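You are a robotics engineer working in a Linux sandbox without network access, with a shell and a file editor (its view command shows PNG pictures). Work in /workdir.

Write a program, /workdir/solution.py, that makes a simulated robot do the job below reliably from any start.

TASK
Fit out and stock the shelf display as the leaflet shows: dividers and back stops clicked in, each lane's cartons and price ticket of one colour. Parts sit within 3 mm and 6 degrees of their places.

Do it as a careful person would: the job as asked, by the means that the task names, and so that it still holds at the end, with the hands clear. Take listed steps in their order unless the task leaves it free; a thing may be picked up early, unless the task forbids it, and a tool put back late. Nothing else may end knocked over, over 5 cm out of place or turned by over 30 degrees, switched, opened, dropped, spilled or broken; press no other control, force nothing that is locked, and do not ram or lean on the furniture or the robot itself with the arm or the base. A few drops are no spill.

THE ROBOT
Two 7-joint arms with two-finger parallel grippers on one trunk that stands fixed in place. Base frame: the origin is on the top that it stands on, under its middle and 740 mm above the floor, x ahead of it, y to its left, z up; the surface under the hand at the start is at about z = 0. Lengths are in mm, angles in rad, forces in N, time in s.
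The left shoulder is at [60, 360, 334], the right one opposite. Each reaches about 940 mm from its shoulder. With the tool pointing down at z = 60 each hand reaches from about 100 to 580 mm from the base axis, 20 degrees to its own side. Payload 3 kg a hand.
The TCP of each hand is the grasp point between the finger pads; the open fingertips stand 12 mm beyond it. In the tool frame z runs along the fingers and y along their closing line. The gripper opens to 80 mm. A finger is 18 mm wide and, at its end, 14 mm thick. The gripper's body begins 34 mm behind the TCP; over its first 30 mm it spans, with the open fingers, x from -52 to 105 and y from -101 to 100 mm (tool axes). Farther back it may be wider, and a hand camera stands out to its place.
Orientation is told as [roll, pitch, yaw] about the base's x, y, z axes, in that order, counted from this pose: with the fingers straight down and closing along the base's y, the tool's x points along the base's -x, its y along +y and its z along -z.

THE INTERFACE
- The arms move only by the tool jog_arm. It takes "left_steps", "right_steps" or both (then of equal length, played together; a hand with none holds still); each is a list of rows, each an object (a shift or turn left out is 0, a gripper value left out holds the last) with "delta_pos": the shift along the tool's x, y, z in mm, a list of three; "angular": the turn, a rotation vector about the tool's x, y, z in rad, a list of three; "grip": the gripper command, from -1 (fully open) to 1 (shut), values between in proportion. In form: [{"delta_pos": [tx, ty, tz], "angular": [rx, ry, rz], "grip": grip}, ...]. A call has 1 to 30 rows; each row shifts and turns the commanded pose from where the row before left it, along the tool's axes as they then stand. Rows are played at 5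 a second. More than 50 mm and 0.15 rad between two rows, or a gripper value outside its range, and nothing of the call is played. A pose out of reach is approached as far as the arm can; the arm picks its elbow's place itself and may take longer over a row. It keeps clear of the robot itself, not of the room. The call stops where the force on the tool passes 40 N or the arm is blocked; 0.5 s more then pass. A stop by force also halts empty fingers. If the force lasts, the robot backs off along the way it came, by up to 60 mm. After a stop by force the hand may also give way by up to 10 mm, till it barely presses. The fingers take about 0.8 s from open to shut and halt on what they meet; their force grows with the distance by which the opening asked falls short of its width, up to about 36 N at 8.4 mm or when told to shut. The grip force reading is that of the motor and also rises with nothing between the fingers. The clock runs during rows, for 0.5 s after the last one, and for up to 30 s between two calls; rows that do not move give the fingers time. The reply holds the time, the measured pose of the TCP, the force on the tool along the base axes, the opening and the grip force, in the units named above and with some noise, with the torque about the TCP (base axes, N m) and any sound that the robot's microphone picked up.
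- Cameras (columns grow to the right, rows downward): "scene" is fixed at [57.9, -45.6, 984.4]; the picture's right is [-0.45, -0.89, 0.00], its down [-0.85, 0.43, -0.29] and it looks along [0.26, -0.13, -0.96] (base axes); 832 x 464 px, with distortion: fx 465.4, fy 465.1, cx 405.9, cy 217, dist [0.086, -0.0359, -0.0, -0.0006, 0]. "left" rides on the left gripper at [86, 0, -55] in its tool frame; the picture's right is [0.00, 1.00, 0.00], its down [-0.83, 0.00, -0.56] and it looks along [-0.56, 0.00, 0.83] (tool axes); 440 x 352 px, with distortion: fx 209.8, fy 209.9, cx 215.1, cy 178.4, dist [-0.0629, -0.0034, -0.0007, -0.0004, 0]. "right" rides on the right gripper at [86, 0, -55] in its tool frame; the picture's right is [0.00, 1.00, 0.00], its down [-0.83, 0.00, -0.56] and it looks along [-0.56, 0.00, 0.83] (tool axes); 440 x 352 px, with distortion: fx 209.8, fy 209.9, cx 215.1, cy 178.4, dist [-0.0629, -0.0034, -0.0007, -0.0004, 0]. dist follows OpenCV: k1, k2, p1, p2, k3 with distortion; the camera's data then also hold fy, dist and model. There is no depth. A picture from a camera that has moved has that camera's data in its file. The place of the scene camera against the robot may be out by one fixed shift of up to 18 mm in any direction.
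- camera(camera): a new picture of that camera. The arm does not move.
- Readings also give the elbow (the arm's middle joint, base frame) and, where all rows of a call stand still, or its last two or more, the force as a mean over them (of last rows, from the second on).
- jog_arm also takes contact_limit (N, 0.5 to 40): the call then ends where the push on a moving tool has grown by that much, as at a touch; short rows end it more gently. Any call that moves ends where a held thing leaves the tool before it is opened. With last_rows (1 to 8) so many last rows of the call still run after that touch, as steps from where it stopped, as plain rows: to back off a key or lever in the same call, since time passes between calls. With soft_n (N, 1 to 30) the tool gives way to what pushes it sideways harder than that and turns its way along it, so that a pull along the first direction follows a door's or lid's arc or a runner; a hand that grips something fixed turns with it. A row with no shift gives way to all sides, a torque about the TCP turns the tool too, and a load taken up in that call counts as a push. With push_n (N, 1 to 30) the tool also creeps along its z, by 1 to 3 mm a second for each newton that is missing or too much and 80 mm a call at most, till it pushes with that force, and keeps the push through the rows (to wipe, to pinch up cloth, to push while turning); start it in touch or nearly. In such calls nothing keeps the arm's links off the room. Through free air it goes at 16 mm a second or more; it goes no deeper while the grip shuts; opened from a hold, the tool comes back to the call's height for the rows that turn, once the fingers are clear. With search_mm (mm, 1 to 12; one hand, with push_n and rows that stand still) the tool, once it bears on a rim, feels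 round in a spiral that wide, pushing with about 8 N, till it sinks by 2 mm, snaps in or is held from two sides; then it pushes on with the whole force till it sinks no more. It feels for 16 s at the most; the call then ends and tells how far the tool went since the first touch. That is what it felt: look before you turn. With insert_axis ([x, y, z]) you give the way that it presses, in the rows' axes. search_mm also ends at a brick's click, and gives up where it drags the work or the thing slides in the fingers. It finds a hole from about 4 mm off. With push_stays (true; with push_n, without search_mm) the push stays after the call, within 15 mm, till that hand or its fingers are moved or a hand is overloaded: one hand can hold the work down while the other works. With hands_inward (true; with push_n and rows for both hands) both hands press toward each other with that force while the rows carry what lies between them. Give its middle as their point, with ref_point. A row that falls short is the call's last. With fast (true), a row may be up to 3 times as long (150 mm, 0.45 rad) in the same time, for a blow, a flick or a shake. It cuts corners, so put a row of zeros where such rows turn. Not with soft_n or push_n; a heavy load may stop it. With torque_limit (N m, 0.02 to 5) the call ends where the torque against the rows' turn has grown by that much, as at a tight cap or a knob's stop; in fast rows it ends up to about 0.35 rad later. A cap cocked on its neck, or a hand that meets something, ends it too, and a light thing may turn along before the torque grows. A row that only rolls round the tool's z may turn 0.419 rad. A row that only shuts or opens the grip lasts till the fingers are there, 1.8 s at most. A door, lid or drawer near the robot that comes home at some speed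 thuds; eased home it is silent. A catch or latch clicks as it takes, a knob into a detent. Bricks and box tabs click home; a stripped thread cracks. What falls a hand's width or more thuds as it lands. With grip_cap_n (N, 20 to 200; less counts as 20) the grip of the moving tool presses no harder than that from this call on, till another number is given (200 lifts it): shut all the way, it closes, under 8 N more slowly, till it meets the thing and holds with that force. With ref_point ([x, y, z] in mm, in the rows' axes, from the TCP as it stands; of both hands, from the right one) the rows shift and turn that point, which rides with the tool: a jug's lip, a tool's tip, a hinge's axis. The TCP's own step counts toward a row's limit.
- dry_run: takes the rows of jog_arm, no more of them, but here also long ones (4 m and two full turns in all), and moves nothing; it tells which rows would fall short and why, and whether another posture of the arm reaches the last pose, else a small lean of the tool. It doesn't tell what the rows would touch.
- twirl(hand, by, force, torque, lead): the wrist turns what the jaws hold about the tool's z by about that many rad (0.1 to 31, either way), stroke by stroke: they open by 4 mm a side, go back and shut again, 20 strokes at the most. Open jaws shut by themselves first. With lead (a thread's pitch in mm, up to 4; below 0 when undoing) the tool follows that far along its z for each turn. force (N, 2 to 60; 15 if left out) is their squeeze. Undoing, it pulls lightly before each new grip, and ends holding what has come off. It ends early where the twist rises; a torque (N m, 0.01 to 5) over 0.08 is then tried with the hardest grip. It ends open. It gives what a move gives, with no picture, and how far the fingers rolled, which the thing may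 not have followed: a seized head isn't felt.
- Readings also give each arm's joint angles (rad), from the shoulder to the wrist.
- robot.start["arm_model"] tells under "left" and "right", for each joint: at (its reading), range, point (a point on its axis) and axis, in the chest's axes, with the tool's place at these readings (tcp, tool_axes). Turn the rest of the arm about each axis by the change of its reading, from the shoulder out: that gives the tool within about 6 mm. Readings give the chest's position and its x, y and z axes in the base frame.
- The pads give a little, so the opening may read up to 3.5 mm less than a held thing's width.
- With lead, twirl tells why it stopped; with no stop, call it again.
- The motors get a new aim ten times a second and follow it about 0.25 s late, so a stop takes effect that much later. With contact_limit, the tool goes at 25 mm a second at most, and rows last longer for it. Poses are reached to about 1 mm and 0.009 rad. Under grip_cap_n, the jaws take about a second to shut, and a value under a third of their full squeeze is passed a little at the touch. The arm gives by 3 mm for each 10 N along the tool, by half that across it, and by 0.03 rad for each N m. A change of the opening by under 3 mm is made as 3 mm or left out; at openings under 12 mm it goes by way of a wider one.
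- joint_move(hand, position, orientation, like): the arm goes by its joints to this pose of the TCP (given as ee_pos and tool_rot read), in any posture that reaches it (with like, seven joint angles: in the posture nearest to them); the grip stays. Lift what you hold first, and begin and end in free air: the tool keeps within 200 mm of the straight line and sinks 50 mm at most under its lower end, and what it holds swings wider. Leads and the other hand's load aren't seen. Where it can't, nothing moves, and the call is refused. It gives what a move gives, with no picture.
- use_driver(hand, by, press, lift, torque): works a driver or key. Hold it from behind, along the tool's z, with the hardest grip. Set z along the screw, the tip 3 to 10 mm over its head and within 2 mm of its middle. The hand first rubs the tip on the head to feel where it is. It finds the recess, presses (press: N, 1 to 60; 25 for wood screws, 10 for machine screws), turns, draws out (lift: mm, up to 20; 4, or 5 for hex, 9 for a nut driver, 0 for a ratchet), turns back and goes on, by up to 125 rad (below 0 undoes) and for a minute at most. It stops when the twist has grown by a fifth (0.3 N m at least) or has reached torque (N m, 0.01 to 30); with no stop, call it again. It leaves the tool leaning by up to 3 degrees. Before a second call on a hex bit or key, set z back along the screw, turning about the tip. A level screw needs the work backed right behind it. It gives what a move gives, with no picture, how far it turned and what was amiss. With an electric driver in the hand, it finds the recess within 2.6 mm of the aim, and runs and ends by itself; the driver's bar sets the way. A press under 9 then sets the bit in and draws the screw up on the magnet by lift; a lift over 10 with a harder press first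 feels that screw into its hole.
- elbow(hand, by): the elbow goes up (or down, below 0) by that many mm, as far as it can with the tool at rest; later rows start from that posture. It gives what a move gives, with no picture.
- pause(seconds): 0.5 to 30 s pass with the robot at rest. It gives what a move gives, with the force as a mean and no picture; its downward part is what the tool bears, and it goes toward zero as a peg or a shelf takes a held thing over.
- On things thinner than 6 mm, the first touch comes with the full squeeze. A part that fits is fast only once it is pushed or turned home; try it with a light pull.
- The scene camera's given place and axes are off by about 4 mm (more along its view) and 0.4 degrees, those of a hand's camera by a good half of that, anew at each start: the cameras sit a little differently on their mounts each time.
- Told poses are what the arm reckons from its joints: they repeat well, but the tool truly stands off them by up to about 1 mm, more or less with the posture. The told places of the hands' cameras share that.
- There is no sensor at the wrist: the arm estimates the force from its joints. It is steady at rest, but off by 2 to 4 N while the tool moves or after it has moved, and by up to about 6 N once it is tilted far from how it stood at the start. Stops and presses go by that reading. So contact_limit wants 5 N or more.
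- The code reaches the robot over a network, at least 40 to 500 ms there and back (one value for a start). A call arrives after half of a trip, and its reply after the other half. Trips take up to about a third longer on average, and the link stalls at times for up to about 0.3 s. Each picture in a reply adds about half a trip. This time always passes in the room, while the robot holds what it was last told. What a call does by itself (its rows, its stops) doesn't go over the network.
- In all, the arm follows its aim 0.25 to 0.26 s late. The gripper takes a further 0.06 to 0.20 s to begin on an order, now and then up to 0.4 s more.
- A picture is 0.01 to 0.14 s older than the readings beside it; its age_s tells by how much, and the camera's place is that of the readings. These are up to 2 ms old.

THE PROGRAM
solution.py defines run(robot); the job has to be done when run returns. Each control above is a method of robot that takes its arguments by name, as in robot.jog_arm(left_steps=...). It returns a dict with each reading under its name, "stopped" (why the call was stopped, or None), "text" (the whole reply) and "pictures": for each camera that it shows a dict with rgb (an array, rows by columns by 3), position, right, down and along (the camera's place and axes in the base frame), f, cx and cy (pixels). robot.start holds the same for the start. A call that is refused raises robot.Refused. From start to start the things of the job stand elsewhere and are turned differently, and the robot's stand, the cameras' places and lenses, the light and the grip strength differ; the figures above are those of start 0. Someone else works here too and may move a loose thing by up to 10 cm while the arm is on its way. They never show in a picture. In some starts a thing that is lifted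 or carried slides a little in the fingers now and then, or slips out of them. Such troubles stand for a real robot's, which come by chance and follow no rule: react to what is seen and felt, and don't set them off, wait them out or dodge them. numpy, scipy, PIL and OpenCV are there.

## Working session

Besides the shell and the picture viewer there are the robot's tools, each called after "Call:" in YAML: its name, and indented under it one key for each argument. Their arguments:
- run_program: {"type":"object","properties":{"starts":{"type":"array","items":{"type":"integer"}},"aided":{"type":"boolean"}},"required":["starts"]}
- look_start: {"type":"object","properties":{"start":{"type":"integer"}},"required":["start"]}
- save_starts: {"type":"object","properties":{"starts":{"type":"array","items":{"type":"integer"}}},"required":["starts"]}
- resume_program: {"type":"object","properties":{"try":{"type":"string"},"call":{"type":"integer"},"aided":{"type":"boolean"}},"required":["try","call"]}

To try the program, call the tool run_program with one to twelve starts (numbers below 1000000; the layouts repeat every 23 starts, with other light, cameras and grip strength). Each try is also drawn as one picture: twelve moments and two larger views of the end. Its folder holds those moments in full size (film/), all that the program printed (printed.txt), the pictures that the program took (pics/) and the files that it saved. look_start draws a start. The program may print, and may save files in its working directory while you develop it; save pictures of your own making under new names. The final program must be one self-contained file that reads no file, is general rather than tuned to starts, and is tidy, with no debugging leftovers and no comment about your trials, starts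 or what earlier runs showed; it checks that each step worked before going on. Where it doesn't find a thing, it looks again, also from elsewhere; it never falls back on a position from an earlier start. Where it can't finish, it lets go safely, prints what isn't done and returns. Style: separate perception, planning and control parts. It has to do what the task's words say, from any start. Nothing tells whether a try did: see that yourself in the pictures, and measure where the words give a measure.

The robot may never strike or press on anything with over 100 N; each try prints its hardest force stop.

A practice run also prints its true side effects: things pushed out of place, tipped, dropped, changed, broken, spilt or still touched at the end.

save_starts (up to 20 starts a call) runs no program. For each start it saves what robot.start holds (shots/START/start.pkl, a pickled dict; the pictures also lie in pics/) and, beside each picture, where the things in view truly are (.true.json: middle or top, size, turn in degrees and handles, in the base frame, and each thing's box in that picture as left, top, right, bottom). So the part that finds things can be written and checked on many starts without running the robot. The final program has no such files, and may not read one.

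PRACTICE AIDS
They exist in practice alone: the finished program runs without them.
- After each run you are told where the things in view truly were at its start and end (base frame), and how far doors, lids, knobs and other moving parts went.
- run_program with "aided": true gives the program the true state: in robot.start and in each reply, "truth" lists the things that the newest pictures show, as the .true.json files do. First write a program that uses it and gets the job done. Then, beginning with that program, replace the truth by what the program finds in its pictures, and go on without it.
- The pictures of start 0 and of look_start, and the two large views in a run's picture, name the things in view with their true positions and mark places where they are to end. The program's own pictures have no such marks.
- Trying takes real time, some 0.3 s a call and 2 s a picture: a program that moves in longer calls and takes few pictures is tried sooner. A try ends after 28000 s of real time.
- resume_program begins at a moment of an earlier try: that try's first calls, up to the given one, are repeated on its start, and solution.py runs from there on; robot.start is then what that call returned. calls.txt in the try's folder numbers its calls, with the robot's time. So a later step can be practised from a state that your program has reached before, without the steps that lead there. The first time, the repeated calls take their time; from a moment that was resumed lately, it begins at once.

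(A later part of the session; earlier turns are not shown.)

```bash
cd /workdir; cat dev/trace.py dev/hook.py dev/build.sh dev/tx.sh dev/tr.py dev/load.py
```

```text
# ---- development tracing (not part of the final program) ----
import pickle as _pk
def _P(T): return np.array([*T[:3,3],np.degrees(yaw_of(T)),np.degrees(np.arccos(min(T[2,2],1)))]).round(1)
def _D(T): return np.array([*T[:3,3],*np.degrees(rotvec_of(T[:3,:3]))]).round(1)
_LOG=open('trace.txt','w'); _J=[None]; _STATES={}
def note(*a):
    r=_J[0].rig.robot if _J[0] else None
    print(f"{r.n:4d} {r.last['t']:6.1f}" if r else '',*a,file=_LOG,flush=True)
_KINDS={k.name:k for k in (DIVIDER,STOP,FENCE,CARTON,TICKET,HEADER)}
_TN={'divider':'divider','back stop':'stop','fence':'fence','carton':'carton','ticket':'ticket','header':'header'}
def _truth(part,where,reach=150):
    T=[t for t in (_J[0].rig.robot.truth or []) if _TN.get(part.kind.name,'base') in t['name']]
    m=apply(where,part.kind.middle)
    if not T: return ''
    t=min(T,key=lambda t:np.linalg.norm(np.array(t['centre'])-m)); d=np.array(t['centre'])-m
    if np.linalg.norm(d)>reach: return ''
    dy=(t['yaw']-np.degrees(yaw_of(where))+90)%180-90
    return f"| true {d.round(1)} dyaw {dy:.0f} tilt {t.get('tilt')}/{np.degrees(np.arccos(min(where[2,2],1))):.0f}"
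def _wrap(cls,name,after=None,before=None):
    f=getattr(cls,name)
    def g(self,*a,**k):
        m=before(self,*a,**k) if before else None
        r=f(self,*a,**k)
        if after: after(self,m,r,*a,**k)
        return r
    setattr(cls,name,g)
def _acc(a): return f"{a.hand} c{a.cost:.1f} w{a.grasp.width:.0f} o{a.opening:.1f} tip{apply(a.grasp.tool,(0,0,12)).round(0)} lean{np.degrees(np.arccos(min(1,-a.tools[-1][2,2]))):.0f} n{len(a.tools)} h{a.height:.0f} q{a.joints[0].round(1)}"
def _state():
    j=_J[0]; d=dict(j.place.__dict__)
    for key in('parts','lost'): d[key]=[(p.kind.name,p.colour,p.pose,SEATS.index(p.seat) if p.seat else None) for p in d[key]]
    _STATES[j.rig.robot.n]=dict(place=d,mount=j.rig.mount); _pk.dump(_STATES,open('states.pkl','wb'))
def _carry(self,c,*a):
    _state(); TAG[0]=c.source.part.name
    note(f"CARRY {c.source.part.name} {_P(c.source.where)} -> {_P(c.target.where)} {'seat' if c.target.seat else 'rest'} {'HANDOVER' if c.handover else ''} cost {c.cost:.1f}\n      take {_acc(c.take)}\n      leave {_acc(c.leave)}")
_wrap(Handler,'carry',before=_carry); _wrap(Handler,'drag',before=_carry)
_wrap(Job,'__init__',after=lambda s,m,r,*a:_J.__setitem__(0,s))
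_wrap(Job,'look_again',before=lambda s,p:(_state(),note('LOOK AGAIN',p.round(),[q.name for q in s.place.lost])))
_wrap(Job,'survey',after=lambda s,m,r:note('SURVEYED',s.place.lanes,len(s.place.parts),_P(s.place.base)))
_wrap(Watch,'locate',before=lambda s,p,*a,**k:p.pose,after=lambda s,m,r,p,v,doubt,*a,**k:(doubt!=4.0 or r.is_gone()) and note(f"  locate{doubt:.0f}{'F' if k.get('free') else ''} {p.name} {_P(m)[:2]} {_D(inverse(m)@r.pose)} m{r.match:.2f} n{r.seen} t{r.tint:.1f} v{len(v)}",_truth(p,r.pose)))
_wrap(Watch,'locate_base',before=lambda s,*a:s.place.base,after=lambda s,m,r,*a:note('  base',None if r is None else _D(inverse(m)@r),_LAST[0]))
_wrap(Watch,'locate_held',after=lambda s,m,r,p,h,v:note('  held',_D(r@inverse(h)),_LAST[1:],_truth(p,v.tool@r)))
_wrap(Watch,'locate_offered',after=lambda s,m,r,p,w,*a:note('  offered',_D(inverse(w)@r),_LAST[0],_truth(p,r)))
_wrap(Watch,'update',before=lambda s,*a:{p:(p.pose,p.seat,p in s.place.lost) for p in s.place.parts+s.place.lost},after=lambda s,m,r,*a:[note('  CHANGED',p.name,_P(p.pose),'lost' if p in s.place.lost else 'unseated' if o[1] and not p.seat else '',_truth(p,p.pose)) for p,o in m.items() if (p in s.place.lost)!=o[2] or p.seat is not o[1] or differ(p.kind,p.pose,o[0],3,.1)])
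_wrap(Watch,'surprises',after=lambda s,m,r,*a:r and note('  SURPRISE',np.round(r).tolist()))
_wrap(Handler,'leave',before=lambda s,st,a:s.arms.hold.tries and note('  RELEAVE',_P(st.where),_acc(a)))
_wrap(Setback,'__init__',after=lambda s,m,r,*a:(note('SETBACK',a[0]),_SB.append(a[0])))
_fit=fit; _LAST=['','']
def fit(*a,**k):
    r=_fit(*a,**k); _LAST[:]=[f'm{r.match:.2f} n{r.seen}',*_LAST[1:][-3:],round(float(r.match),2)]; return r
_GOAL=[None]
_wrap(Handler,'_insert',before=lambda s,t,st:_GOAL.__setitem__(0,(t[-1],st)),after=lambda s,m,r,*a:_GOAL.__setitem__(0,None))
def _jog(s,m,r,h,*a,**k):
    st=(s.reply['stopped'] or '').replace('stopped in ','').replace('the force on the tool changed by as much as was asked; the commanded pose now lies on the row\'s line, as far along as the tool got','touch')
    extra=s.reply['text'].split('chest axes')[-1].split('\n')[1:]
    if _GOAL[0]:
        g,station=_GOAL[0]; e=station.where[:3,:3].T@(s.tool(h)[:3,3]-g[:3,3])
        if e[2]<station.rim+3 or st: note('   ins',e.round(1),s.force(h),{x:y for x,y in k.items() if x in('push_n','search_mm')} or '',st,extra or '')
    elif st or extra: note('   jog',s.tool(h)[:3,3],s.force(h),st,extra or '')
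_wrap(Rig,'jog',after=_jog)
_wrap(Rig,'set_fingers',after=lambda s,m,r,h,o,**k:(o==0 or s.reply['stopped']) and note('  shut',s.opening(h),s.reply[h+'_gripper_force'],s.force(h),s.reply['stopped'] or ''))
_print=print
def print(*a,**k):
    if 'file' in k: return _print(*a,**k)
    if str(a[0]).startswith('Not done'): _LEFT.append(a[0])
    if not isinstance(a[0],Setback): note('PRINT',*a)
_LEFT=[]; _SB=[]
class _Cap(Exception): pass
def _att(s,*a):
    if len(_SB)>_CAP[0]: raise _Cap()
_CAP=[14]
_wrap(Job,'attempt',before=_att)
def restore(job,state):
    d=dict(state['place'])
    for key in('parts','lost'): d[key]=[Part(_KINDS[k],c,T,None if s is None else SEATS[s]) for k,c,T,s in d[key]]
    job.place.__dict__.update(d); job.rig.mount=state['mount']


import pickle as _pk, time as _tm, traceback as _tb
np.set_printoptions(precision=1,suppress=True,linewidth=170)
class _Rec:
    def __init__(s,r):
        s._r=r; s.start=r.start; s.Refused=r.Refused; s.last=r.start; s.shots=[]; s.n=0; s.log=[]; s.truth=r.start.get('truth')
        if not all(h in (r.start.get('pictures') or {}) for h in HANDS):
            s.start=s.last=dict(r.pause(seconds=0.5)); s.start['pictures']={h:r.camera(camera=h)['pictures'][h] for h in HANDS}; s.n=3
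        for h in HANDS: s._keep(h,s.start)
    def _keep(s,c,r):
        d=dict(r['pictures'][c]); d['rgb']=cv2.imencode('.png',d['rgb'])[1]; d.update(cam=c,truth=r.get('truth'),call=s.n,tag=TAG[0],read={k:v for k,v in s.last.items() if k not in('pictures','truth')}); s.shots.append(d)
    def __getattr__(s,k):
        f=getattr(s._r,k)
        def g(**a):
            try: r=f(**a)
            except s.Refused as e: print('refused',s.n,k,str(e)[:200],np.round(a.get('like',0),2)); raise
            s.n+=1
            if k=='camera': s._keep(a['camera'],r); s.truth=r.get('truth')
            elif k!='dry_run': s.last=r; s.log.append((s.n,k,a,{k:v for k,v in r.items() if k not in('pictures','truth')}))
            return r
        return g
TAG=['']
_run=run
def run(robot):
    rec=_Rec(robot); t0=_tm.time(); c0=_tm.process_time()
    try: _run(rec)
    except _Cap: _print('CAPPED')
    except Exception: _print(_tb.format_exc()[-700:])
    finally:
        _pk.dump(rec.shots,open('shots.pkl','wb')); _pk.dump(rec.log,open('log.pkl','wb')); _print('real %.0f cpu %.0f sim %.0f calls %d setbacks %d open %d'%(_tm.time()-t0,_tm.process_time()-c0,rec.last['t'],rec.n,len(_SB),len(_LEFT)))
#!/bin/bash
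# build.sh [extra.py ...]  -> development build with tracing
cd /workdir; cat src/*.py dev/trace.py "$@" dev/hook.py > solution.py; python3 -m py_compile solution.py && echo built
#!/bin/bash
# tx.sh RUN START FROM TO [grep -v pattern]
awk -v a=$3 -v b=$4 '{ if ($1+0>0) n=$1+0; if (n>=a && n<=b) print }' /workdir/runs/$(printf %03d $1)_start$2*/trace.txt | grep -v "${5:-zzzz}" | sed -E 's/ +/ /g; s/\[ /[/g; s/ \]/]/g; s/\. / /g; s/array//g' | cut -c1-${W:-170}
# compact view of a trace: python3 dev/tr.py RUN START [from to] ; one line per carry
import sys,re,glob
f=glob.glob(f'/workdir/runs/{int(sys.argv[1]):03d}_start{sys.argv[2]}*/trace.txt')[0]
lo,hi=(int(sys.argv[3]),int(sys.argv[4])) if len(sys.argv)>4 else (0,1e9)
out='';n=0
def sq(s): return re.sub(r'\s+',' ',s).replace('[ ','[').replace(' ]',']').replace('. ',' ').replace('.]',']')
for l in open(f):
    m=re.match(r'\s*(\d+)\s+([\d.]+) (.*)',l)
    if m: n=int(m[1]); t=m[3].strip()
    else: t=l.strip()
    if not lo<=n<=hi: continue
    t=sq(t)
    if t.startswith('CARRY'): out+=f"\n{n} "+re.sub(r'\[(-?\d+)\S* (-?\d+)\S* [^\]]*\]',r'(\1,\2)',t[6:]).replace('cost ','c').replace('-> ','>').replace(' seat','')
    elif t.startswith(('take','leave')): w=t.split(); out+=f" {w[1][0]}"+(f"{w[3]}<{re.search(r'lean(\d+)',t)[1]}" if w[0]=='leave' else '')
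    elif t.startswith('shut'): out+=' g'+t.split()[1]
    elif t.startswith('ins'):
        e=re.search(r'\[(.*?)\]',t)[1].split()
        if 'touch' in t or 'push_n' in t: out+=(' T' if 'push_n' not in t else ' S' if 'search' in t else ' P')+(','.join(e) if 'push_n' not in t else e[2])+('!' if 'snap' in t else '')
    elif t.startswith('held'):
        e=[float(x) for x in re.search(r'\[(.*?)\]',t)[1].split()]
        if max(map(abs,e[:3]))>1.2 or max(map(abs,e[3:]))>1.2: out+=' HELD'+str(e).replace(' ','')
    elif t.startswith('locate4') and ' v1' in t and float(re.search(r' m(-?[\d.]+)',t)[1])>=0: out+=' V'+re.findall(r'\[(.*?)\]',t)[1].replace(' ',',')+re.search(r' (m-?[\d.]+)',t)[1]
    elif t.startswith('SETBACK'): out+=' **'+t[12:60]
    elif t.startswith('RELEAVE'): out+=f'\n   {n} re'
    elif t.startswith('jog'): out+=' J('+t[4:110]+')'
print(out)
import glob,pickle,sys,time,json
_src=''.join(open(f).read() for f in sorted(glob.glob('/workdir/src/*.py')))
open('/tmp/_all.py','w').write(_src)
exec(compile(_src,'/tmp/_all.py','exec'))
np.set_printoptions(precision=2,suppress=True,linewidth=170)
def rundir(run): return glob.glob(f'/workdir/runs/{run:03d}_*')[0] if isinstance(run,int) else f'/workdir/runs/{run[0]:03d}_start{run[1]}'
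def log(run): return pickle.load(open(rundir(run)+'/log.pkl','rb'))
def startof(run): return int(rundir(run).split('start')[-1].split('_')[0])
def shots(run):
    S=pickle.load(open(rundir(run)+'/shots.pkl','rb'))
    for s in S:
        if s['rgb'].ndim<3: s['rgb']=cv2.imdecode(s['rgb'],1)
    return S
def start(s): return pickle.load(open(f'/workdir/shots/{s}/start.pkl','rb'))
def toolof(rd,h): return pose(rd[h+'_ee_pos'],Rotation.from_euler('xyz',rd[h+'_tool_rot']).as_matrix()@TOOL_DOWN)
class _R: pass
def rigof(st):
    r=_R(); r.start=st; return Rig(r)
def viewsof(run,calib=True,S=None,ncal=10):
    S=shots(run) if S is None else S
    if isinstance(run,int) and run<10: g=rigof(start(startof(run)))
    else: g=rigof({**S[0]['read'],'pictures':{'left':S[0],'right':S[1]}})
    V=[]
    for s in S:
        if s['cam']=='scene': continue
        g.reply=s['read']; v=g.view(s['cam'],s); v.truth=s['truth']; v.tag=s.get('tag'); v.call=s.get('call'); V.append(v)
    if calib:
        for h in HANDS:
            W=[v for v in V[:ncal] if v.hand==h and v.opening>60]
            if W: g.mount[h]=rough_mount(W[0],g.told_mount[h])
        g.mount=calibrate([v for v in V[:ncal] if v.opening>60],g.mount,[])
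        for v in V: v.mount_at(g.mount[v.hand])
    return g,V
def save(ims,cols,name='/tmp/v.png'):
    ims=list(ims)
    H=max(i.shape[0] for i in ims);W=max(i.shape[1] for i in ims)
    ims=[np.pad(i,((0,H-i.shape[0]),(0,W-i.shape[1]),(0,0))) for i in ims]
    while len(ims)%cols: ims.append(np.zeros_like(ims[0]))
    cv2.imwrite(name,np.vstack([np.hstack(ims[i:i+cols]) for i in range(0,len(ims),cols)])[:,:,::-1])
def draw(v,trs=(),sc=3,crop=None,gain=1.3,text=None):
    im=cv2.resize((np.clip(v.rgb/255*gain,0,1)**.8*255).astype(np.uint8),None,fx=sc,fy=sc,interpolation=cv2.INTER_CUBIC)
    for t in trs:
        for p,m in zip(t.pixel,t.matched()):
            cv2.circle(im,tuple(np.round(((p+.5)*sc-.5)*16).astype(int)),16 if sc>1.5 else 8,(0,255,0) if m>.4 else (255,0,0),-1,cv2.LINE_AA,4)
    if crop: im=im[int(max(crop[2],0)*sc):int(crop[3]*sc),int(max(crop[0],0)*sc):int(crop[1]*sc)]
    im=np.ascontiguousarray(im[::-1,::-1])
    if text is not None: cv2.putText(im,str(text),(4,16),0,.5,(255,255,0),1,cv2.LINE_AA)
    return im
def P(T): return None if T is None else np.array([*T[:3,3],np.degrees(yaw_of(T)),np.degrees(np.arccos(min(T[2,2],1)))]).round(1)
def D(T): return np.array([*T[:3,3],*np.degrees(rotvec_of(T[:3,:3]))]).round(2)
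def layout(n):
    d=pickle.load(open(f'/workdir/dev/lay/{n}.pkl','rb')); W=Workplace(); K={k.name:k for k in (DIVIDER,STOP,FENCE,CARTON,TICKET,HEADER)}
    W.__dict__.update(d); W.base_home=W.base; W.parts=[Part(K[k],c,T) for k,c,T in d['parts']]; return W
KINDS={k.name:k for k in (DIVIDER,STOP,FENCE,CARTON,TICKET,HEADER)}
def states(run): return pickle.load(open(rundir(run)+'/states.pkl','rb'))
def placeof(state):
    W=Workplace(); d=dict(state['place'])
    for key in('parts','lost'): d[key]=[Part(KINDS[k],c,T,None if s is None else SEATS[s]) for k,c,T,s in d[key]]
    W.__dict__.update(d); return W
class Run:
    """lazy views of a traced run, by call number"""
    def __init__(s,run):
        s.S=pickle.load(open(rundir(run)+'/shots.pkl','rb')); s.st=states(run); s.by={x['call']:x for x in s.S[2:]}
        a=[dict(x,rgb=cv2.imdecode(x['rgb'],1)) for x in s.S[:2]]
        s.rig=rigof({**a[0]['read'],'pictures':{'left':a[0],'right':a[1]}}); s.rig.mount=s.st[min(s.st)]['mount']; s.first=a
        s.trace=open(rundir(run)+'/trace.txt').read().split('\n')
    def view(s,call):
        x=s.by[call]; s.rig.reply=x['read']; v=s.rig.view(x['cam'],dict(x,rgb=cv2.imdecode(x['rgb'],1))); v.truth=x['truth']; v.call=call; return v
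    def calls(s,a,b): return [c for c in s.by if a<=c<=b]
    def place(s,call): return placeof(s.st[max(k for k in s.st if k<=call)])
def truepose(t,kind): return pose(np.array(t['centre'])-kind.middle,rot_z(np.radians(t['yaw'])))
def overlay(v,part,where,others=Boxes(),**k):
    return draw(v,[Traces(v,part.edges.at(where),others+part.kind.boxes.at(where),3)],**k)
```

```bash
cd /workdir; cat src/g_grasps.py src/g_routes.py src/g_tasks.py
```

```text
# =============================================================================
# PLANNING: grasps, and how a hand gets to a part or to its place
# =============================================================================

HEADROOM = 32.0  # how far a travelling hand or load stays above the parts
TAKING_PLAY = 2.5  # the least room between an open finger and a part that is to be taken
# Ways up from a grasp: the heading from the line away from the shoulder, the length along it, and the tool's outward lean.
SLANTS = [(0, 0, 0), (0, 70, 0), (0, 60, -0.35), (0, 70, 0.35), (0, 100, -0.6), (0, 130, 0.6), (np.pi, 70, 0),
          *[(turn, 70, lean) for lean in (0, -0.4) for turn in (1.3, -1.3)]]
PAD_POINTS = grid_of(np.arange(-8.5, 9), [0.0], np.arange(-2.5, 12))  # one to a square mm


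@dataclass(eq=False)
class Grasp:
    """The tool's pose in a part's frame, and the part's width there. Only a firm grasp puts a part into its seat."""
    tool: np.ndarray
    width: float
    cost: float
    firm: bool


def pinches(kind, axis, width, tips, leans, cost=0.0, toward=-Z, skew=0.0, firm=True):
    """Grasps with the fingertips at these points, leaning about their closing line by some degrees from a direction.

    Those that leave the pads too little to hold, or bring the palm against the part, are left out."""
    found = []
    for tip, lean, closing in itertools.product(tips, np.radians(leans), (axis, -axis)):
        along = rot_of(lean * axis) @ toward
        axes = np.column_stack([np.cross(closing, along), closing, along])
        tool = pose(np.array(tip) - FINGER_REACH * along, axes)
        held = (kind.boxes.distance(apply(tool, PAD_POINTS + (width / 2 - 0.5) * Y)).min(1) < 0).sum()
        if held >= 15 and PALM.at(tool).gap(kind.boxes) > 2:
            found.append(Grasp(pose(turn=rot_z(skew)) @ tool, width, cost + abs(lean) + 25 / held, firm))
    return found


def both_ways(*values):
    return sorted({side * value for value in values for side in (-1, 1)}, key=abs)


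def flat_pinches(kind, axis, width, spot, normal):
    """Grasps of a flat part's edges, for when it lies on either face; the fingertips stay 0.7 mm over the bench."""
    depth = kind.size @ normal / 2 - 0.7
    return [grasp for side in (-1, 1) for grasp in
            pinches(kind, axis, width, [spot - side * depth * normal], [0], toward=-side * normal, firm=False)]


def divider_grasps(kind):
    leans = both_ways(0, 15, 30, 40)
    return (pinches(kind, X, 7, [(0, 9, 31)], leans) + pinches(kind, X, 7, [(0, 28, 33), (0, -14, 27)], leans, 0.6)
            + pinches(kind, X, 7, [(0, 58, 34), (0, -45, 20)], both_ways(0, 10, 25), 1.0, firm=False)
            + flat_pinches(kind, Z, 50, np.array([0, 55, 25]), X))


def stop_grasps(kind):
    return (pinches(kind, Y, 4, [(0, -15, 42)], both_ways(0, 15, 30, 45))
            + pinches(kind, Y, 4, [(x, -15, 46) for x in (-9, 0, 9)], both_ways(0, 15, 30), 0.8)
            + pinches(kind, X, 36, [(0, y, 50) for y in (-20, -15, -10)], both_ways(0, 20), 1.0, firm=False)
            + pinches(kind, X, 36, [(0, y, 3) for y in (-4, 4, 9)], both_ways(0, 15, 30), toward=-Y, firm=False)
            + pinches(kind, X, 36, [(0, -9.3, 7.7)], [45], 1.0, toward=-Y, firm=False)
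            + pinches(kind, X, 36, [(0, -2, 9)], (-10, -30, -50), toward=Y, firm=False)
            + [grasp for side in (-1, 1) for grasp in
               pinches(kind, Z, 6, [(6 * side, 7, 3)], [0], toward=-side * X, firm=False)])


def fence_grasps(kind):
    leans = both_ways(0, 8, 15, 30, 45)
    return (pinches(kind, Y, 3, [(0, 0, 21), (0, 0, 27)], leans)
            + pinches(kind, Y, 3, [(x, 0, 25) for x in (-13, 13)], leans, 0.6)
            + pinches(kind, X, 44, [(0, 0, 24)], leans)
            + pinches(kind, X, 44, [(0, y, 30) for y in (-5, 0, 5)], leans, 0.4)
            + flat_pinches(kind, X, 44, np.array([0, 0, 10]), Y))


def carton_grasps(kind):
    leans = both_ways(0, 8, 15, 30, 45, 60)
    return (pinches(kind, X, 50, [(0, 0, 54)], leans) + pinches(kind, X, 50, [(0, 0, 61)], leans, 0.2)
            + pinches(kind, X, 50, [(0, 0, 67), (0, 0, 71)], leans, 0.6)
            + pinches(kind, X, 50, [(0, y, 68) for y in (-8, 8)], leans, 1.0)
            + pinches(kind, Y, 34, [(0, 0, 62)], leans, 0.2) + pinches(kind, Y, 34, [(0, 0, 69)], leans, 0.8)
            + pinches(kind, Y, 34, [(x, 0, 64) for x in (-15, 15)], leans, 0.7)
            + [grasp for skew in both_ways(0.2, 0.4) for grasp in
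               pinches(kind, Y, 34, [(x, 0, 62) for x in (-12, 12)], both_ways(15, 45), 2.5, skew=skew, firm=False)])


def ticket_grasps(kind):
    leans = both_ways(0, 4, 8, 14, 22, 30, 40, 50, 58)
    return (pinches(kind, X, 48, [(0, 0, 16), (0, 0, 22)], leans)
            + pinches(kind, X, 48, [(0, y, z) for y in (-4, 4) for z in (17, 22)], leans, 0.5)
            + pinches(kind, Y, 3, [(0, 0, 16)], both_ways(0, 15, 30))
            + flat_pinches(kind, X, 48, np.array([0, 0, 7]), Y))


GRASPS = {DIVIDER: divider_grasps(DIVIDER), STOP: stop_grasps(STOP), FENCE: fence_grasps(FENCE),
          CARTON: carton_grasps(CARTON), TICKET: ticket_grasps(TICKET),
          HEADER: pinches(HEADER, Y, 4, [(0, 0, 106)], both_ways(0, 15, 30)),
          **{kind: pinches(kind, Y, kind.size[1], [(0, 0, max(1.5, kind.size[2] - 14))], [0]) for kind, _ in HANDLES}}


@dataclass
class Access:
    """How a hand gets down to a grasp: tool poses from over the `height` on, and postures for the first of them."""
    hand: str
    grasp: Grasp
    opening: float
    height: float
    tools: list
    joints: np.ndarray
    costs: np.ndarray

    @property
    def cost(self):
        return self.costs[0]


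class Station:
    """A pose at which a part can be taken or left, with what stands round it.

    `rim` is the height of the socket or clip there, and `cost` that of the part's further way."""

    def __init__(self, place, part, where, cost=0.0, seat=None, rim=0.0):
        self.part, self.where, self.cost, self.seat, self.rim = part, where, cost, seat, rim
        self.on_base = inverse(place.base) @ where if abs(where[2, 3] - PLATE) < 0.01 else None
        self.room = place.room()
        self.fine = self.room + place.things([part]) + FOOT_ROOM
        self.coarse = self.room + place.things([part], fine=False)
        self.spaces = {hand: Space(hand, self.coarse, PARKED) for hand in HANDS}
        self.finger_room = functools.cache(self._finger_room)
        self.postures = functools.cache(self._postures)
        self.access = functools.cache(self._access)

    def _finger_room(self, grasp):
        """The widest useful opening that fits there, and what the tightness costs."""
        tool = self.where @ grasp.tool
        palm_room = PALM.at(tool).gap(self.fine) if tool[2, 2] < -0.45 else 0
        if palm_room > 2:
            for play, room in ((7, 1.5), (5, 1.5), (3.5, 1.5), (TAKING_PLAY, 1), (1.6, 0)):
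                opening = min(grasp.width + 2 * play + 24 * (not grasp.firm and self.part.kind is CARTON), FULL_OPENING)
                if finger_boxes(opening).at(tool).gap(self.fine) > room:
                    return opening, 1.0 / play + 1.5 * np.exp(-palm_room / 4)
        return 0.0, np.inf

    def _postures(self, hand, grasp):
        return self.spaces[hand].rated_postures([self.where @ grasp.tool], near_work=True)

    def least_cost(self, hand, grasp, taking):
        """A cost that the access with this hand and grasp will not fall below."""
        opening, tightness = self.finger_room(grasp) if grasp.firm or not self.seat else (0.0, np.inf)
        if opening < grasp.width + 2 * TAKING_PLAY * taking:
            return np.inf
        return tightness + self.postures(hand, grasp)[1].min(initial=np.inf)

    def _ways_up(self, hand, grasp, opening):
        """Chains of tool poses: straight up, or else slanting off, as near the arm's own foot or at full stretch."""
        tool = self.where @ grasp.tool
        body = hand_boxes(opening) + self.part.kind.boxes.at(inverse(grasp.tool))
        outward = unit((tool[:3, 3] - SHOULDER[hand]) * (1, 1, 0))
        for (turn, length, lean), height in itertools.product(SLANTS, (TALLEST_PART, TALLEST_LOOSE)):
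            top = moved(tool, np.concatenate([length * rot_z(turn) @ outward, lean * np.cross(Z, outward)]))
            top = shifted(top, (height + HEADROOM - body.at(top).corners()[..., 2].min()) * Z)
            lows = [[shifted(tool, low * Z)] for low in (35, 55, 85) if low < top[2, 3] - tool[2, 3]]
            detour = 0.003 * length + abs(lean) + 0.8 * (height < TALLEST_PART)
            yield height, [[tool, *low, top] for low in (lows if length else [[]])], detour

    def _is_free(self, tools, grasp, opening):
        load = self.part.kind.boxes.at(inverse(grasp.tool))
        for tool in spaced(tools, 15)[1:]:
            aside = np.linalg.norm(tool[:2, 3] - tools[0][:2, 3]) > 1
            if (PALM.at(tool).gap(self.fine) < 2 + 3 * aside
                    or finger_boxes(opening).at(tool).gap(self.fine) < 4 * aside
                    or load.at(tool).gap(self.coarse if aside else self.room) < 1 + 5 * aside):
                return False
        return hand_boxes(opening).at(tools[-1]).gap(self.fine) > 15

    def _access(self, hand, grasp):
        opening, tightness = self.finger_room(grasp)
        start, least = self.postures(hand, grasp)
        found = []
        for height, chains, detour in self._ways_up(hand, grasp, opening):
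            for tools in chains:
                joints, costs = self.spaces[hand].rated_postures(spaced(tools, 50), near_work=True, start=start[:30:2])
                if not len(joints):
                    break
                if self._is_free(tools, grasp, opening):
                    found.append(Access(hand, grasp, opening, height, tools[::-1], joints, costs + tightness + detour))
                    break
            if found and (found[-1].cost < least[0] + tightness + 1.2 or len(found) > 2):
                break
        return min(found, key=lambda access: access.cost, default=None)


# =============================================================================
# PLANNING: from where a part is to its place, by way of regrasps if need be
# =============================================================================

USUAL_COST = 1.3  # of an access
REGRASP_COST = 4.0
MISHAP_COST = 2.0
STAND_OFF = 70.0  # how far a hand stands back from the other before and after a handover


@dataclass
class Handover:
    """Where a part is passed on in the air, with the postures of the giving hand and of the one that stands off."""
    where: np.ndarray
    giver: np.ndarray
    taker: np.ndarray
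    cost: float


@dataclass
class Carry:
    """A part's way from one station to another: in one grasp, or from hand to hand."""
    cost: float
    source: Station
    take: Access
    target: Station
    leave: Access
    handover: Handover = None


@dataclass
class Hold:
    """A part in a hand: its pose in the tool's frame, the grasp in which it was taken, and where it is to go."""
    part: Part
    hand: str
    pose: np.ndarray
    grasp: Grasp
    target: Station
    tries: int = 0

    def boxes(self):
        return self.part.kind.boxes.at(self.pose)

    def true_grasp(self):
        return Grasp(inverse(self.pose), self.grasp.width, self.grasp.cost, self.grasp.firm)


def cheapest(trials, limit=np.inf):
    """Each trial yields rising costs and at last its plan; the cheapest goes on, and those far on are favoured."""
    queue = [(0.0, 0, k, trial) for k, trial in enumerate(trials)]
    while queue:
        _, stage, k, trial = heapq.heappop(queue)
        found = next(trial, np.inf)
        if not isinstance(found, float):
            return found
        if found < limit:
            heapq.heappush(queue, (found - 0.25 * stage, stage + 1, k, trial))
    return None


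def accesses(cost, ends):
    """A trial of the accesses (station, hand, grasp, taking), quick checks first; returns the cost and the accesses."""
    costs, found = [USUAL_COST] * len(ends), []
    yield cost + sum(costs)
    for k, (station, hand, grasp, taking) in enumerate(ends):
        costs[k] = float(station.least_cost(hand, grasp, taking))
        yield cost + sum(costs)
    for k, (station, hand, grasp, _) in enumerate(ends):
        found.append(station.access(hand, grasp))
        costs[k] = float(found[-1].cost) if found[-1] else np.inf
        yield cost + sum(costs)
    return cost + sum(costs), found


def direct_trial(source, target, hand, grasp, backward):
    order = -1 if backward else 1
    ends = [(source, hand, grasp, True), (target, hand, grasp, False)]
    cost = grasp.cost + target.cost + MISHAP_COST * source.part.mishaps[hand, grasp]
    cost, found = yield from accesses(cost, ends[::order])
    take, leave = found[::order]
    yield Carry(cost, source, take, target, leave)


def backed(tool, distance):
    return tool @ pose(-distance * Z)


@functools.cache
def handover_room(given, taken):
    """The least gap between two hands that pass a part on in these grasps."""
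    giver, taker = (hand_boxes(grasp.width + 14) for grasp in (given, taken))
    return min(min(giver.at(given.tool).gap(taker.at(backed(taken.tool, back))),
                   giver.at(backed(given.tool, back)).gap(taker.at(taken.tool))) for back in (0, 15, 35, STAND_OFF))


def find_handover(place, kind, hand, given, taken):
    """A handover from `hand` to the other, low over the bench, with both tools slanting down toward the part."""
    obstacles = place.room(TALLEST_PART)
    ahead, toward = given.tool[:3, 2], taken.tool[:3, 2]
    across = unit(ahead - toward) * (1 if hand == "right" else -1)
    up = -unit(ahead + toward)
    level = np.array([np.cross(across, up), across, up])
    hands = Boxes.joined(hand_boxes(grasp.width + 14).at(grasp.tool) for grasp in (given, taken)) + kind.boxes
    found = []
    for (x, y), yaw, tilt in itertools.product(((400, 0), (400, -120), (330, -50)), (0, 0.5, -0.5), (0, 0.4, -0.4)):
        where = pose((x, y, 0), rot_z(yaw) @ rot_y(tilt) @ level)
        where = shifted(where, (TALLEST_PART + HEADROOM + 10 - hands.at(where).corners()[..., 2].min()) * Z)
        giving, taking = where @ given.tool, where @ taken.tool
        if hands.at(where).gap(obstacles) < 25:
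            continue
        givers, first = Space(hand, obstacles, PARKED).rated_postures([backed(giving, STAND_OFF), giving], margin=15)
        if len(givers):
            takers, second = Space(other_hand(hand), obstacles, givers[0]).rated_postures(
                spaced([taking, backed(taking, STAND_OFF)], 35), near_work=True, margin=15)
            if len(takers):
                found.append(Handover(where, givers[0], takers[0], first[0] + second[0]))
                if found[-1].cost < 2:
                    break
    return min(found, key=lambda handover: handover.cost, default=None)


def passed_trial(place, source, target, hand, given, taken):
    ends = [(source, hand, given, True), (target, other_hand(hand), taken, False)]
    cost = REGRASP_COST + given.cost + taken.cost + target.cost + MISHAP_COST * source.part.mishaps[hand, given]
    cost, (take, leave) = yield from accesses(cost + 1.0, ends)
    handover = handover_room(given, taken) > 6 and find_handover(place, source.part.kind, hand, given, taken)
    if handover:
        yield cost + handover.cost / 2 - 1.0
        yield Carry(cost + handover.cost / 2 - 1.0, source, take, target, leave, handover)


def best_carry(place, source, targets, limit=np.inf, backward=False):
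    """The cheapest carry to any of the targets. A part that lies may go from hand to hand, which sets it upright."""
    grasps = [grasp for grasp in GRASPS[source.part.kind] if (source.where @ grasp.tool)[2, 2] < -0.45]
    trials = [direct_trial(source, target, hand, grasp, backward) for target in targets for grasp in grasps
              for hand in HANDS]
    if not is_upright(source.where):
        upright = [grasp for grasp in GRASPS[source.part.kind] if grasp.firm and grasp.cost < 1.2]
        trials += [passed_trial(place, source, target, hand, given, taken) for target in targets for given in grasps
                   for taken in upright if is_upright(target.where) and given.tool[:3, 2] @ taken.tool[:3, 2] < 0.3
                   for hand in HANDS]
    return cheapest(trials, limit)


def best_access(station, taking, limit=np.inf):
    def trial(hand, grasp):
        _, (access,) = yield from accesses(grasp.cost, [(station, hand, grasp, taking)])
        yield access

    return cheapest((trial(hand, grasp) for grasp in GRASPS[station.part.kind] for hand in HANDS), limit)


def is_vacant(place, part, where):
    """Whether no other loose part stands where this one would."""
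    others = Boxes.joined(other.boxes() for other in place.parts if other is not part and not other.seat)
    return part.kind.boxes.at(where).gap(others) > 0


def seat_stations(place, part, seat):
    return [Station(place, part, place.base @ seat.pose @ like, 0.3 * k, seat, part.kind.rim)
            for k, like in enumerate(part.kind.likenesses) if is_vacant(place, part, place.base @ seat.pose)]


def bench_spots(place, part, count, away=()):
    """Free spots on the bench with the most room round them, preferring those that both hands reach."""
    spots = grid_of(np.arange(160, place.ahead - 110, 15.0), np.arange(place.right + 120, place.left(), 15.0), [8.0])
    around = place.room()[1:] + place.things([part], fine=False) + FOOT_ROOM
    room = around.distance(spots).min(-1) - part.kind.size[:2].max() / 2
    reach = np.array([np.linalg.norm((spots - SHOULDER[hand])[:, :2], axis=1) for hand in HANDS])
    awkward = (np.maximum(reach - 680, 0) + np.maximum(290 - reach, 0)).clip(0, 150).sum(0)
    merit = np.where(room > 20, np.minimum(room, 70) - 0.3 * awkward, -np.inf)
    for point in away:
        merit[np.linalg.norm((spots - point)[:, :2], axis=1) < 170] = -np.inf
    found = []
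    while len(found) < count and merit.max(initial=-np.inf) > -np.inf:
        found.append(spots[merit.argmax(), :2])
        merit[np.linalg.norm(spots[:, :2] - found[-1], axis=1) < 100] = -np.inf
    return found


def bench_stations(place, part, rest, count, away=()):
    """Spots on the bench for a part that rests on one of its faces."""
    rest = shifted(rest, -apply(rest, part.kind.middle) * (1, 1, 0))
    return [Station(place, part, flat_pose(*spot, yaw) @ rest) for spot in bench_spots(place, part, count, away)
            for yaw in np.arange(0, 2 * np.pi / len(part.kind.likenesses), np.pi / 4)]


def resting_stations(place, part):
    """Where a part can wait between two carries."""
    kind = part.kind
    lying = [] if is_upright(part.pose) else bench_stations(place, part, kind.rest_of(part.pose), 2)
    if kind in (CARTON, STOP):
        return lying + bench_stations(place, part, np.eye(4), 4)
    clips = [Station(place, part, where @ stand @ like, 1.0, rim=CLIP_HEIGHT) for holder, where in place.holders()
             for held, stand in holder.poses() if held.size[:2].min() == kind.size[:2].min() for like in kind.likenesses]
    slots = [Station(place, part, place.base @ seat.pose @ like, rim=TICKET.rim) for seat in place.open_seats(SEATS)
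             if kind in (FENCE, TICKET) and seat.kind is TICKET for like in kind.likenesses]
    return lying + [station for station in clips + slots if is_vacant(place, part, station.where)
                    and (part not in place.parts or misplacement(kind, station.where, part.pose)[0] > 10)]


def waypoints(place, part, targets, limit=np.inf):
    """Ever more resting stations from which a part gets on to the targets: in one carry, then in two."""
    waiting, ends = resting_stations(place, part), list(targets)
    for _ in range(2):
        onward = [(rest, best_carry(place, rest, ends, limit - REGRASP_COST - 2, backward=True)) for rest in waiting]
        waiting = [rest for rest, carry in onward if not carry]
        for rest, carry in onward:
            if carry:
                rest.cost += REGRASP_COST + carry.cost
                ends.append(rest)
        yield ends[len(targets):]


def route(place, part, seat, limit=np.inf):
    """The first carry of a part's cheapest way to its seat, with the cost of the whole way; None if there is none."""
    source, targets = Station(place, part, part.pose), seat_stations(place, part, seat)
    best = best_carry(place, source, targets, limit)
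    limit = best.cost if best else limit
    if limit > REGRASP_COST + 5 and best_access(source, True) and any(best_access(end, False) for end in targets):
        for rests in waypoints(place, part, targets, limit):
            best = best_carry(place, source, rests, limit) or best
            if best:
                break
    return best


# =============================================================================
# PLANNING: what to do next
# =============================================================================

LONGEST_DRAG, WIDEST_TURN = 42.0, 0.35  # the base stays well within 5 cm and 30 degrees of how it stood
WORTH_A_DRAG = 15.0
DRAG_RADIUS = 106.0  # the mean lever of the base's friction on the bench


def next_carry(place, seats):
    """The next carry toward filling the seats: for the first seat that can be served, with the handiest part."""
    for seat in seats:
        best = None
        for part in place.candidates(seat):
            best = route(place, part, seat, best.cost if best else np.inf) or best
        if best:
            return best
    for seat in seats:
        for part in place.candidates(seat):
            carry = clearing_carry(place, part, seat)
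            if carry:
                return carry
    return None


def way_to_leave(place, hold):
    """A station and an access for a part as it is now held: its target if possible, else anywhere safe."""
    part, target, grasp = hold.part, hold.target, hold.true_grasp()

    def planned():
        where = target.where if target.on_base is None else place.base @ target.on_base
        return [Station(place, part, where @ like, 0.0, target.seat, target.rim) for like in part.kind.likenesses
                if hold.tries < 4 and is_vacant(place, part, where)]

    def laid_down():
        poses = [pose(turn=rot_z(yaw) @ TOOL_DOWN) @ hold.pose for yaw in np.arange(8) * np.pi / 4]
        return [Station(place, part, shifted(where, (*spot, -part.kind.boxes.at(where).corners()[..., 2].min())))
                for spot in bench_spots(place, part, 3) for where in poses]

    def trial(station):
        _, (access,) = yield from accesses(station.cost, [(station, hold.hand, grasp, False)])
        yield station, access

    for stations in (planned, lambda: resting_stations(place, part) if hold.tries < 7 else [], laid_down):
        found = cheapest(map(trial, stations()))
        if found:
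            return found
    return None


def clearing_carry(place, part, seat):
    """A carry that takes a loose part out of the way between another part and its seat."""
    points = [part.middle(), apply(place.base @ seat.pose, part.kind.middle)]

    def distance(other):
        return min(np.linalg.norm(other.middle() - point) for point in points)

    near = sorted((other for other in place.parts if other is not part and not other.seat
                   and other.kind in (CARTON, STOP) and distance(other) < 190), key=distance)
    if near and route(place.without(near), part, seat):
        culprits = (other for other in near if route(place.without([other]), part, seat))
        for other in itertools.chain(culprits, near):
            spots = bench_stations(place, other, other.kind.rest_of(other.pose), 4, points)
            carry = best_carry(place, Station(place, other, other.pose), spots)
            if carry:
                return carry
    return None


def early_carry(place, seats, later_seats):
    """A carry that rescues a part for later seats, if filling these seats would leave no room to take it."""
    later = place.filled(seats)
    for seat in later_seats:
        for part in later.candidates(seat):
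            bare = later.without([other for other in later.parts if other.kind is CARTON and not other.seat
                                  and other is not part])
            near = BASE_BULK.at(place.base).distance(part.middle()).min() < 150
            if part.kind is seats[0].kind or not near or best_access(Station(bare, part, part.pose), True, 7.0):
                continue
            for rests in waypoints(later, part, seat_stations(bare, part, seat)):
                rests = [Station(place, part, rest.where, rest.cost, rim=rest.rim) for rest in rests
                         if is_vacant(place, part, rest.where) and rest.on_base is None]
                carry = best_carry(place, Station(place, part, part.pose), rests)
                if carry:
                    return carry
    return None


def crampedness(base):
    """By how many mm the seats of a base at this pose stand too near to an arm's foot for an easy reach."""
    points = apply(base, [seat.pose[:3, 3] for seat in SEATS])
    distance = np.min([np.linalg.norm((points - SHOULDER[hand])[:, :2], axis=1) for hand in HANDS], 0)
    return np.linalg.norm(np.maximum([205 + 25 * (seat.pose[1, 3] < -30) for seat in SEATS] - distance, 0))


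def dragged(base, point, shift, steps=10):
    """The poses that the base slides through when one of its points is drawn along a straight line."""
    poses = [base]
    for _ in range(steps):
        lever = poses[-1][:3, :3] @ point * (1, 1, 0)
        turn = np.cross(lever, shift / steps) / (DRAG_RADIUS ** 2 + lever @ lever)
        poses.append(moved(poses[-1], np.concatenate([shift / steps, turn]), apply(poses[-1], point)))
    return poses


def base_drag(place):
    """A grasp on the base, and the poses through which to slide it clear of an arm's foot; None if that won't help."""
    if crampedness(place.base) < WORTH_A_DRAG:
        return None
    around = place.room()[1:] + place.without(place.on_base(), base=True).things()
    room = min(BASE_BOXES[:1].at(place.base).gap(around), 6.0) - 0.5
    options = []
    for (kind, spot), heading, length in itertools.product(HANDLES, np.arange(24) * np.pi / 12, range(20, 81, 10)):
        poses = dragged(place.base, spot[:3, 3], length * rot_z(heading) @ X)
        distance, angle = apart(place.base_home, poses[-1])
        if distance < LONGEST_DRAG and angle < WIDEST_TURN:
            options.append((crampedness(poses[-1]) + 0.1 * length + 20 * angle, kind, spot, poses))
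    for cost, kind, spot, poses in sorted(options, key=lambda option: option[0]):
        if cost > crampedness(place.base) - WORTH_A_DRAG:
            break
        if min(BASE_BOXES[:1].at(where).gap(around) for where in poses[2::2]) > room:
            handle, after = Part(kind, kind.colours[0], place.base @ spot), copy.copy(place)
            after.parts = [copy.copy(part) for part in place.parts]
            after.move_base(poses[-1])
            carry = best_carry(place, Station(place, handle, handle.pose), [Station(after, handle, after.base @ spot)], 6.0)
            if carry:
                return carry, poses
    return None
```

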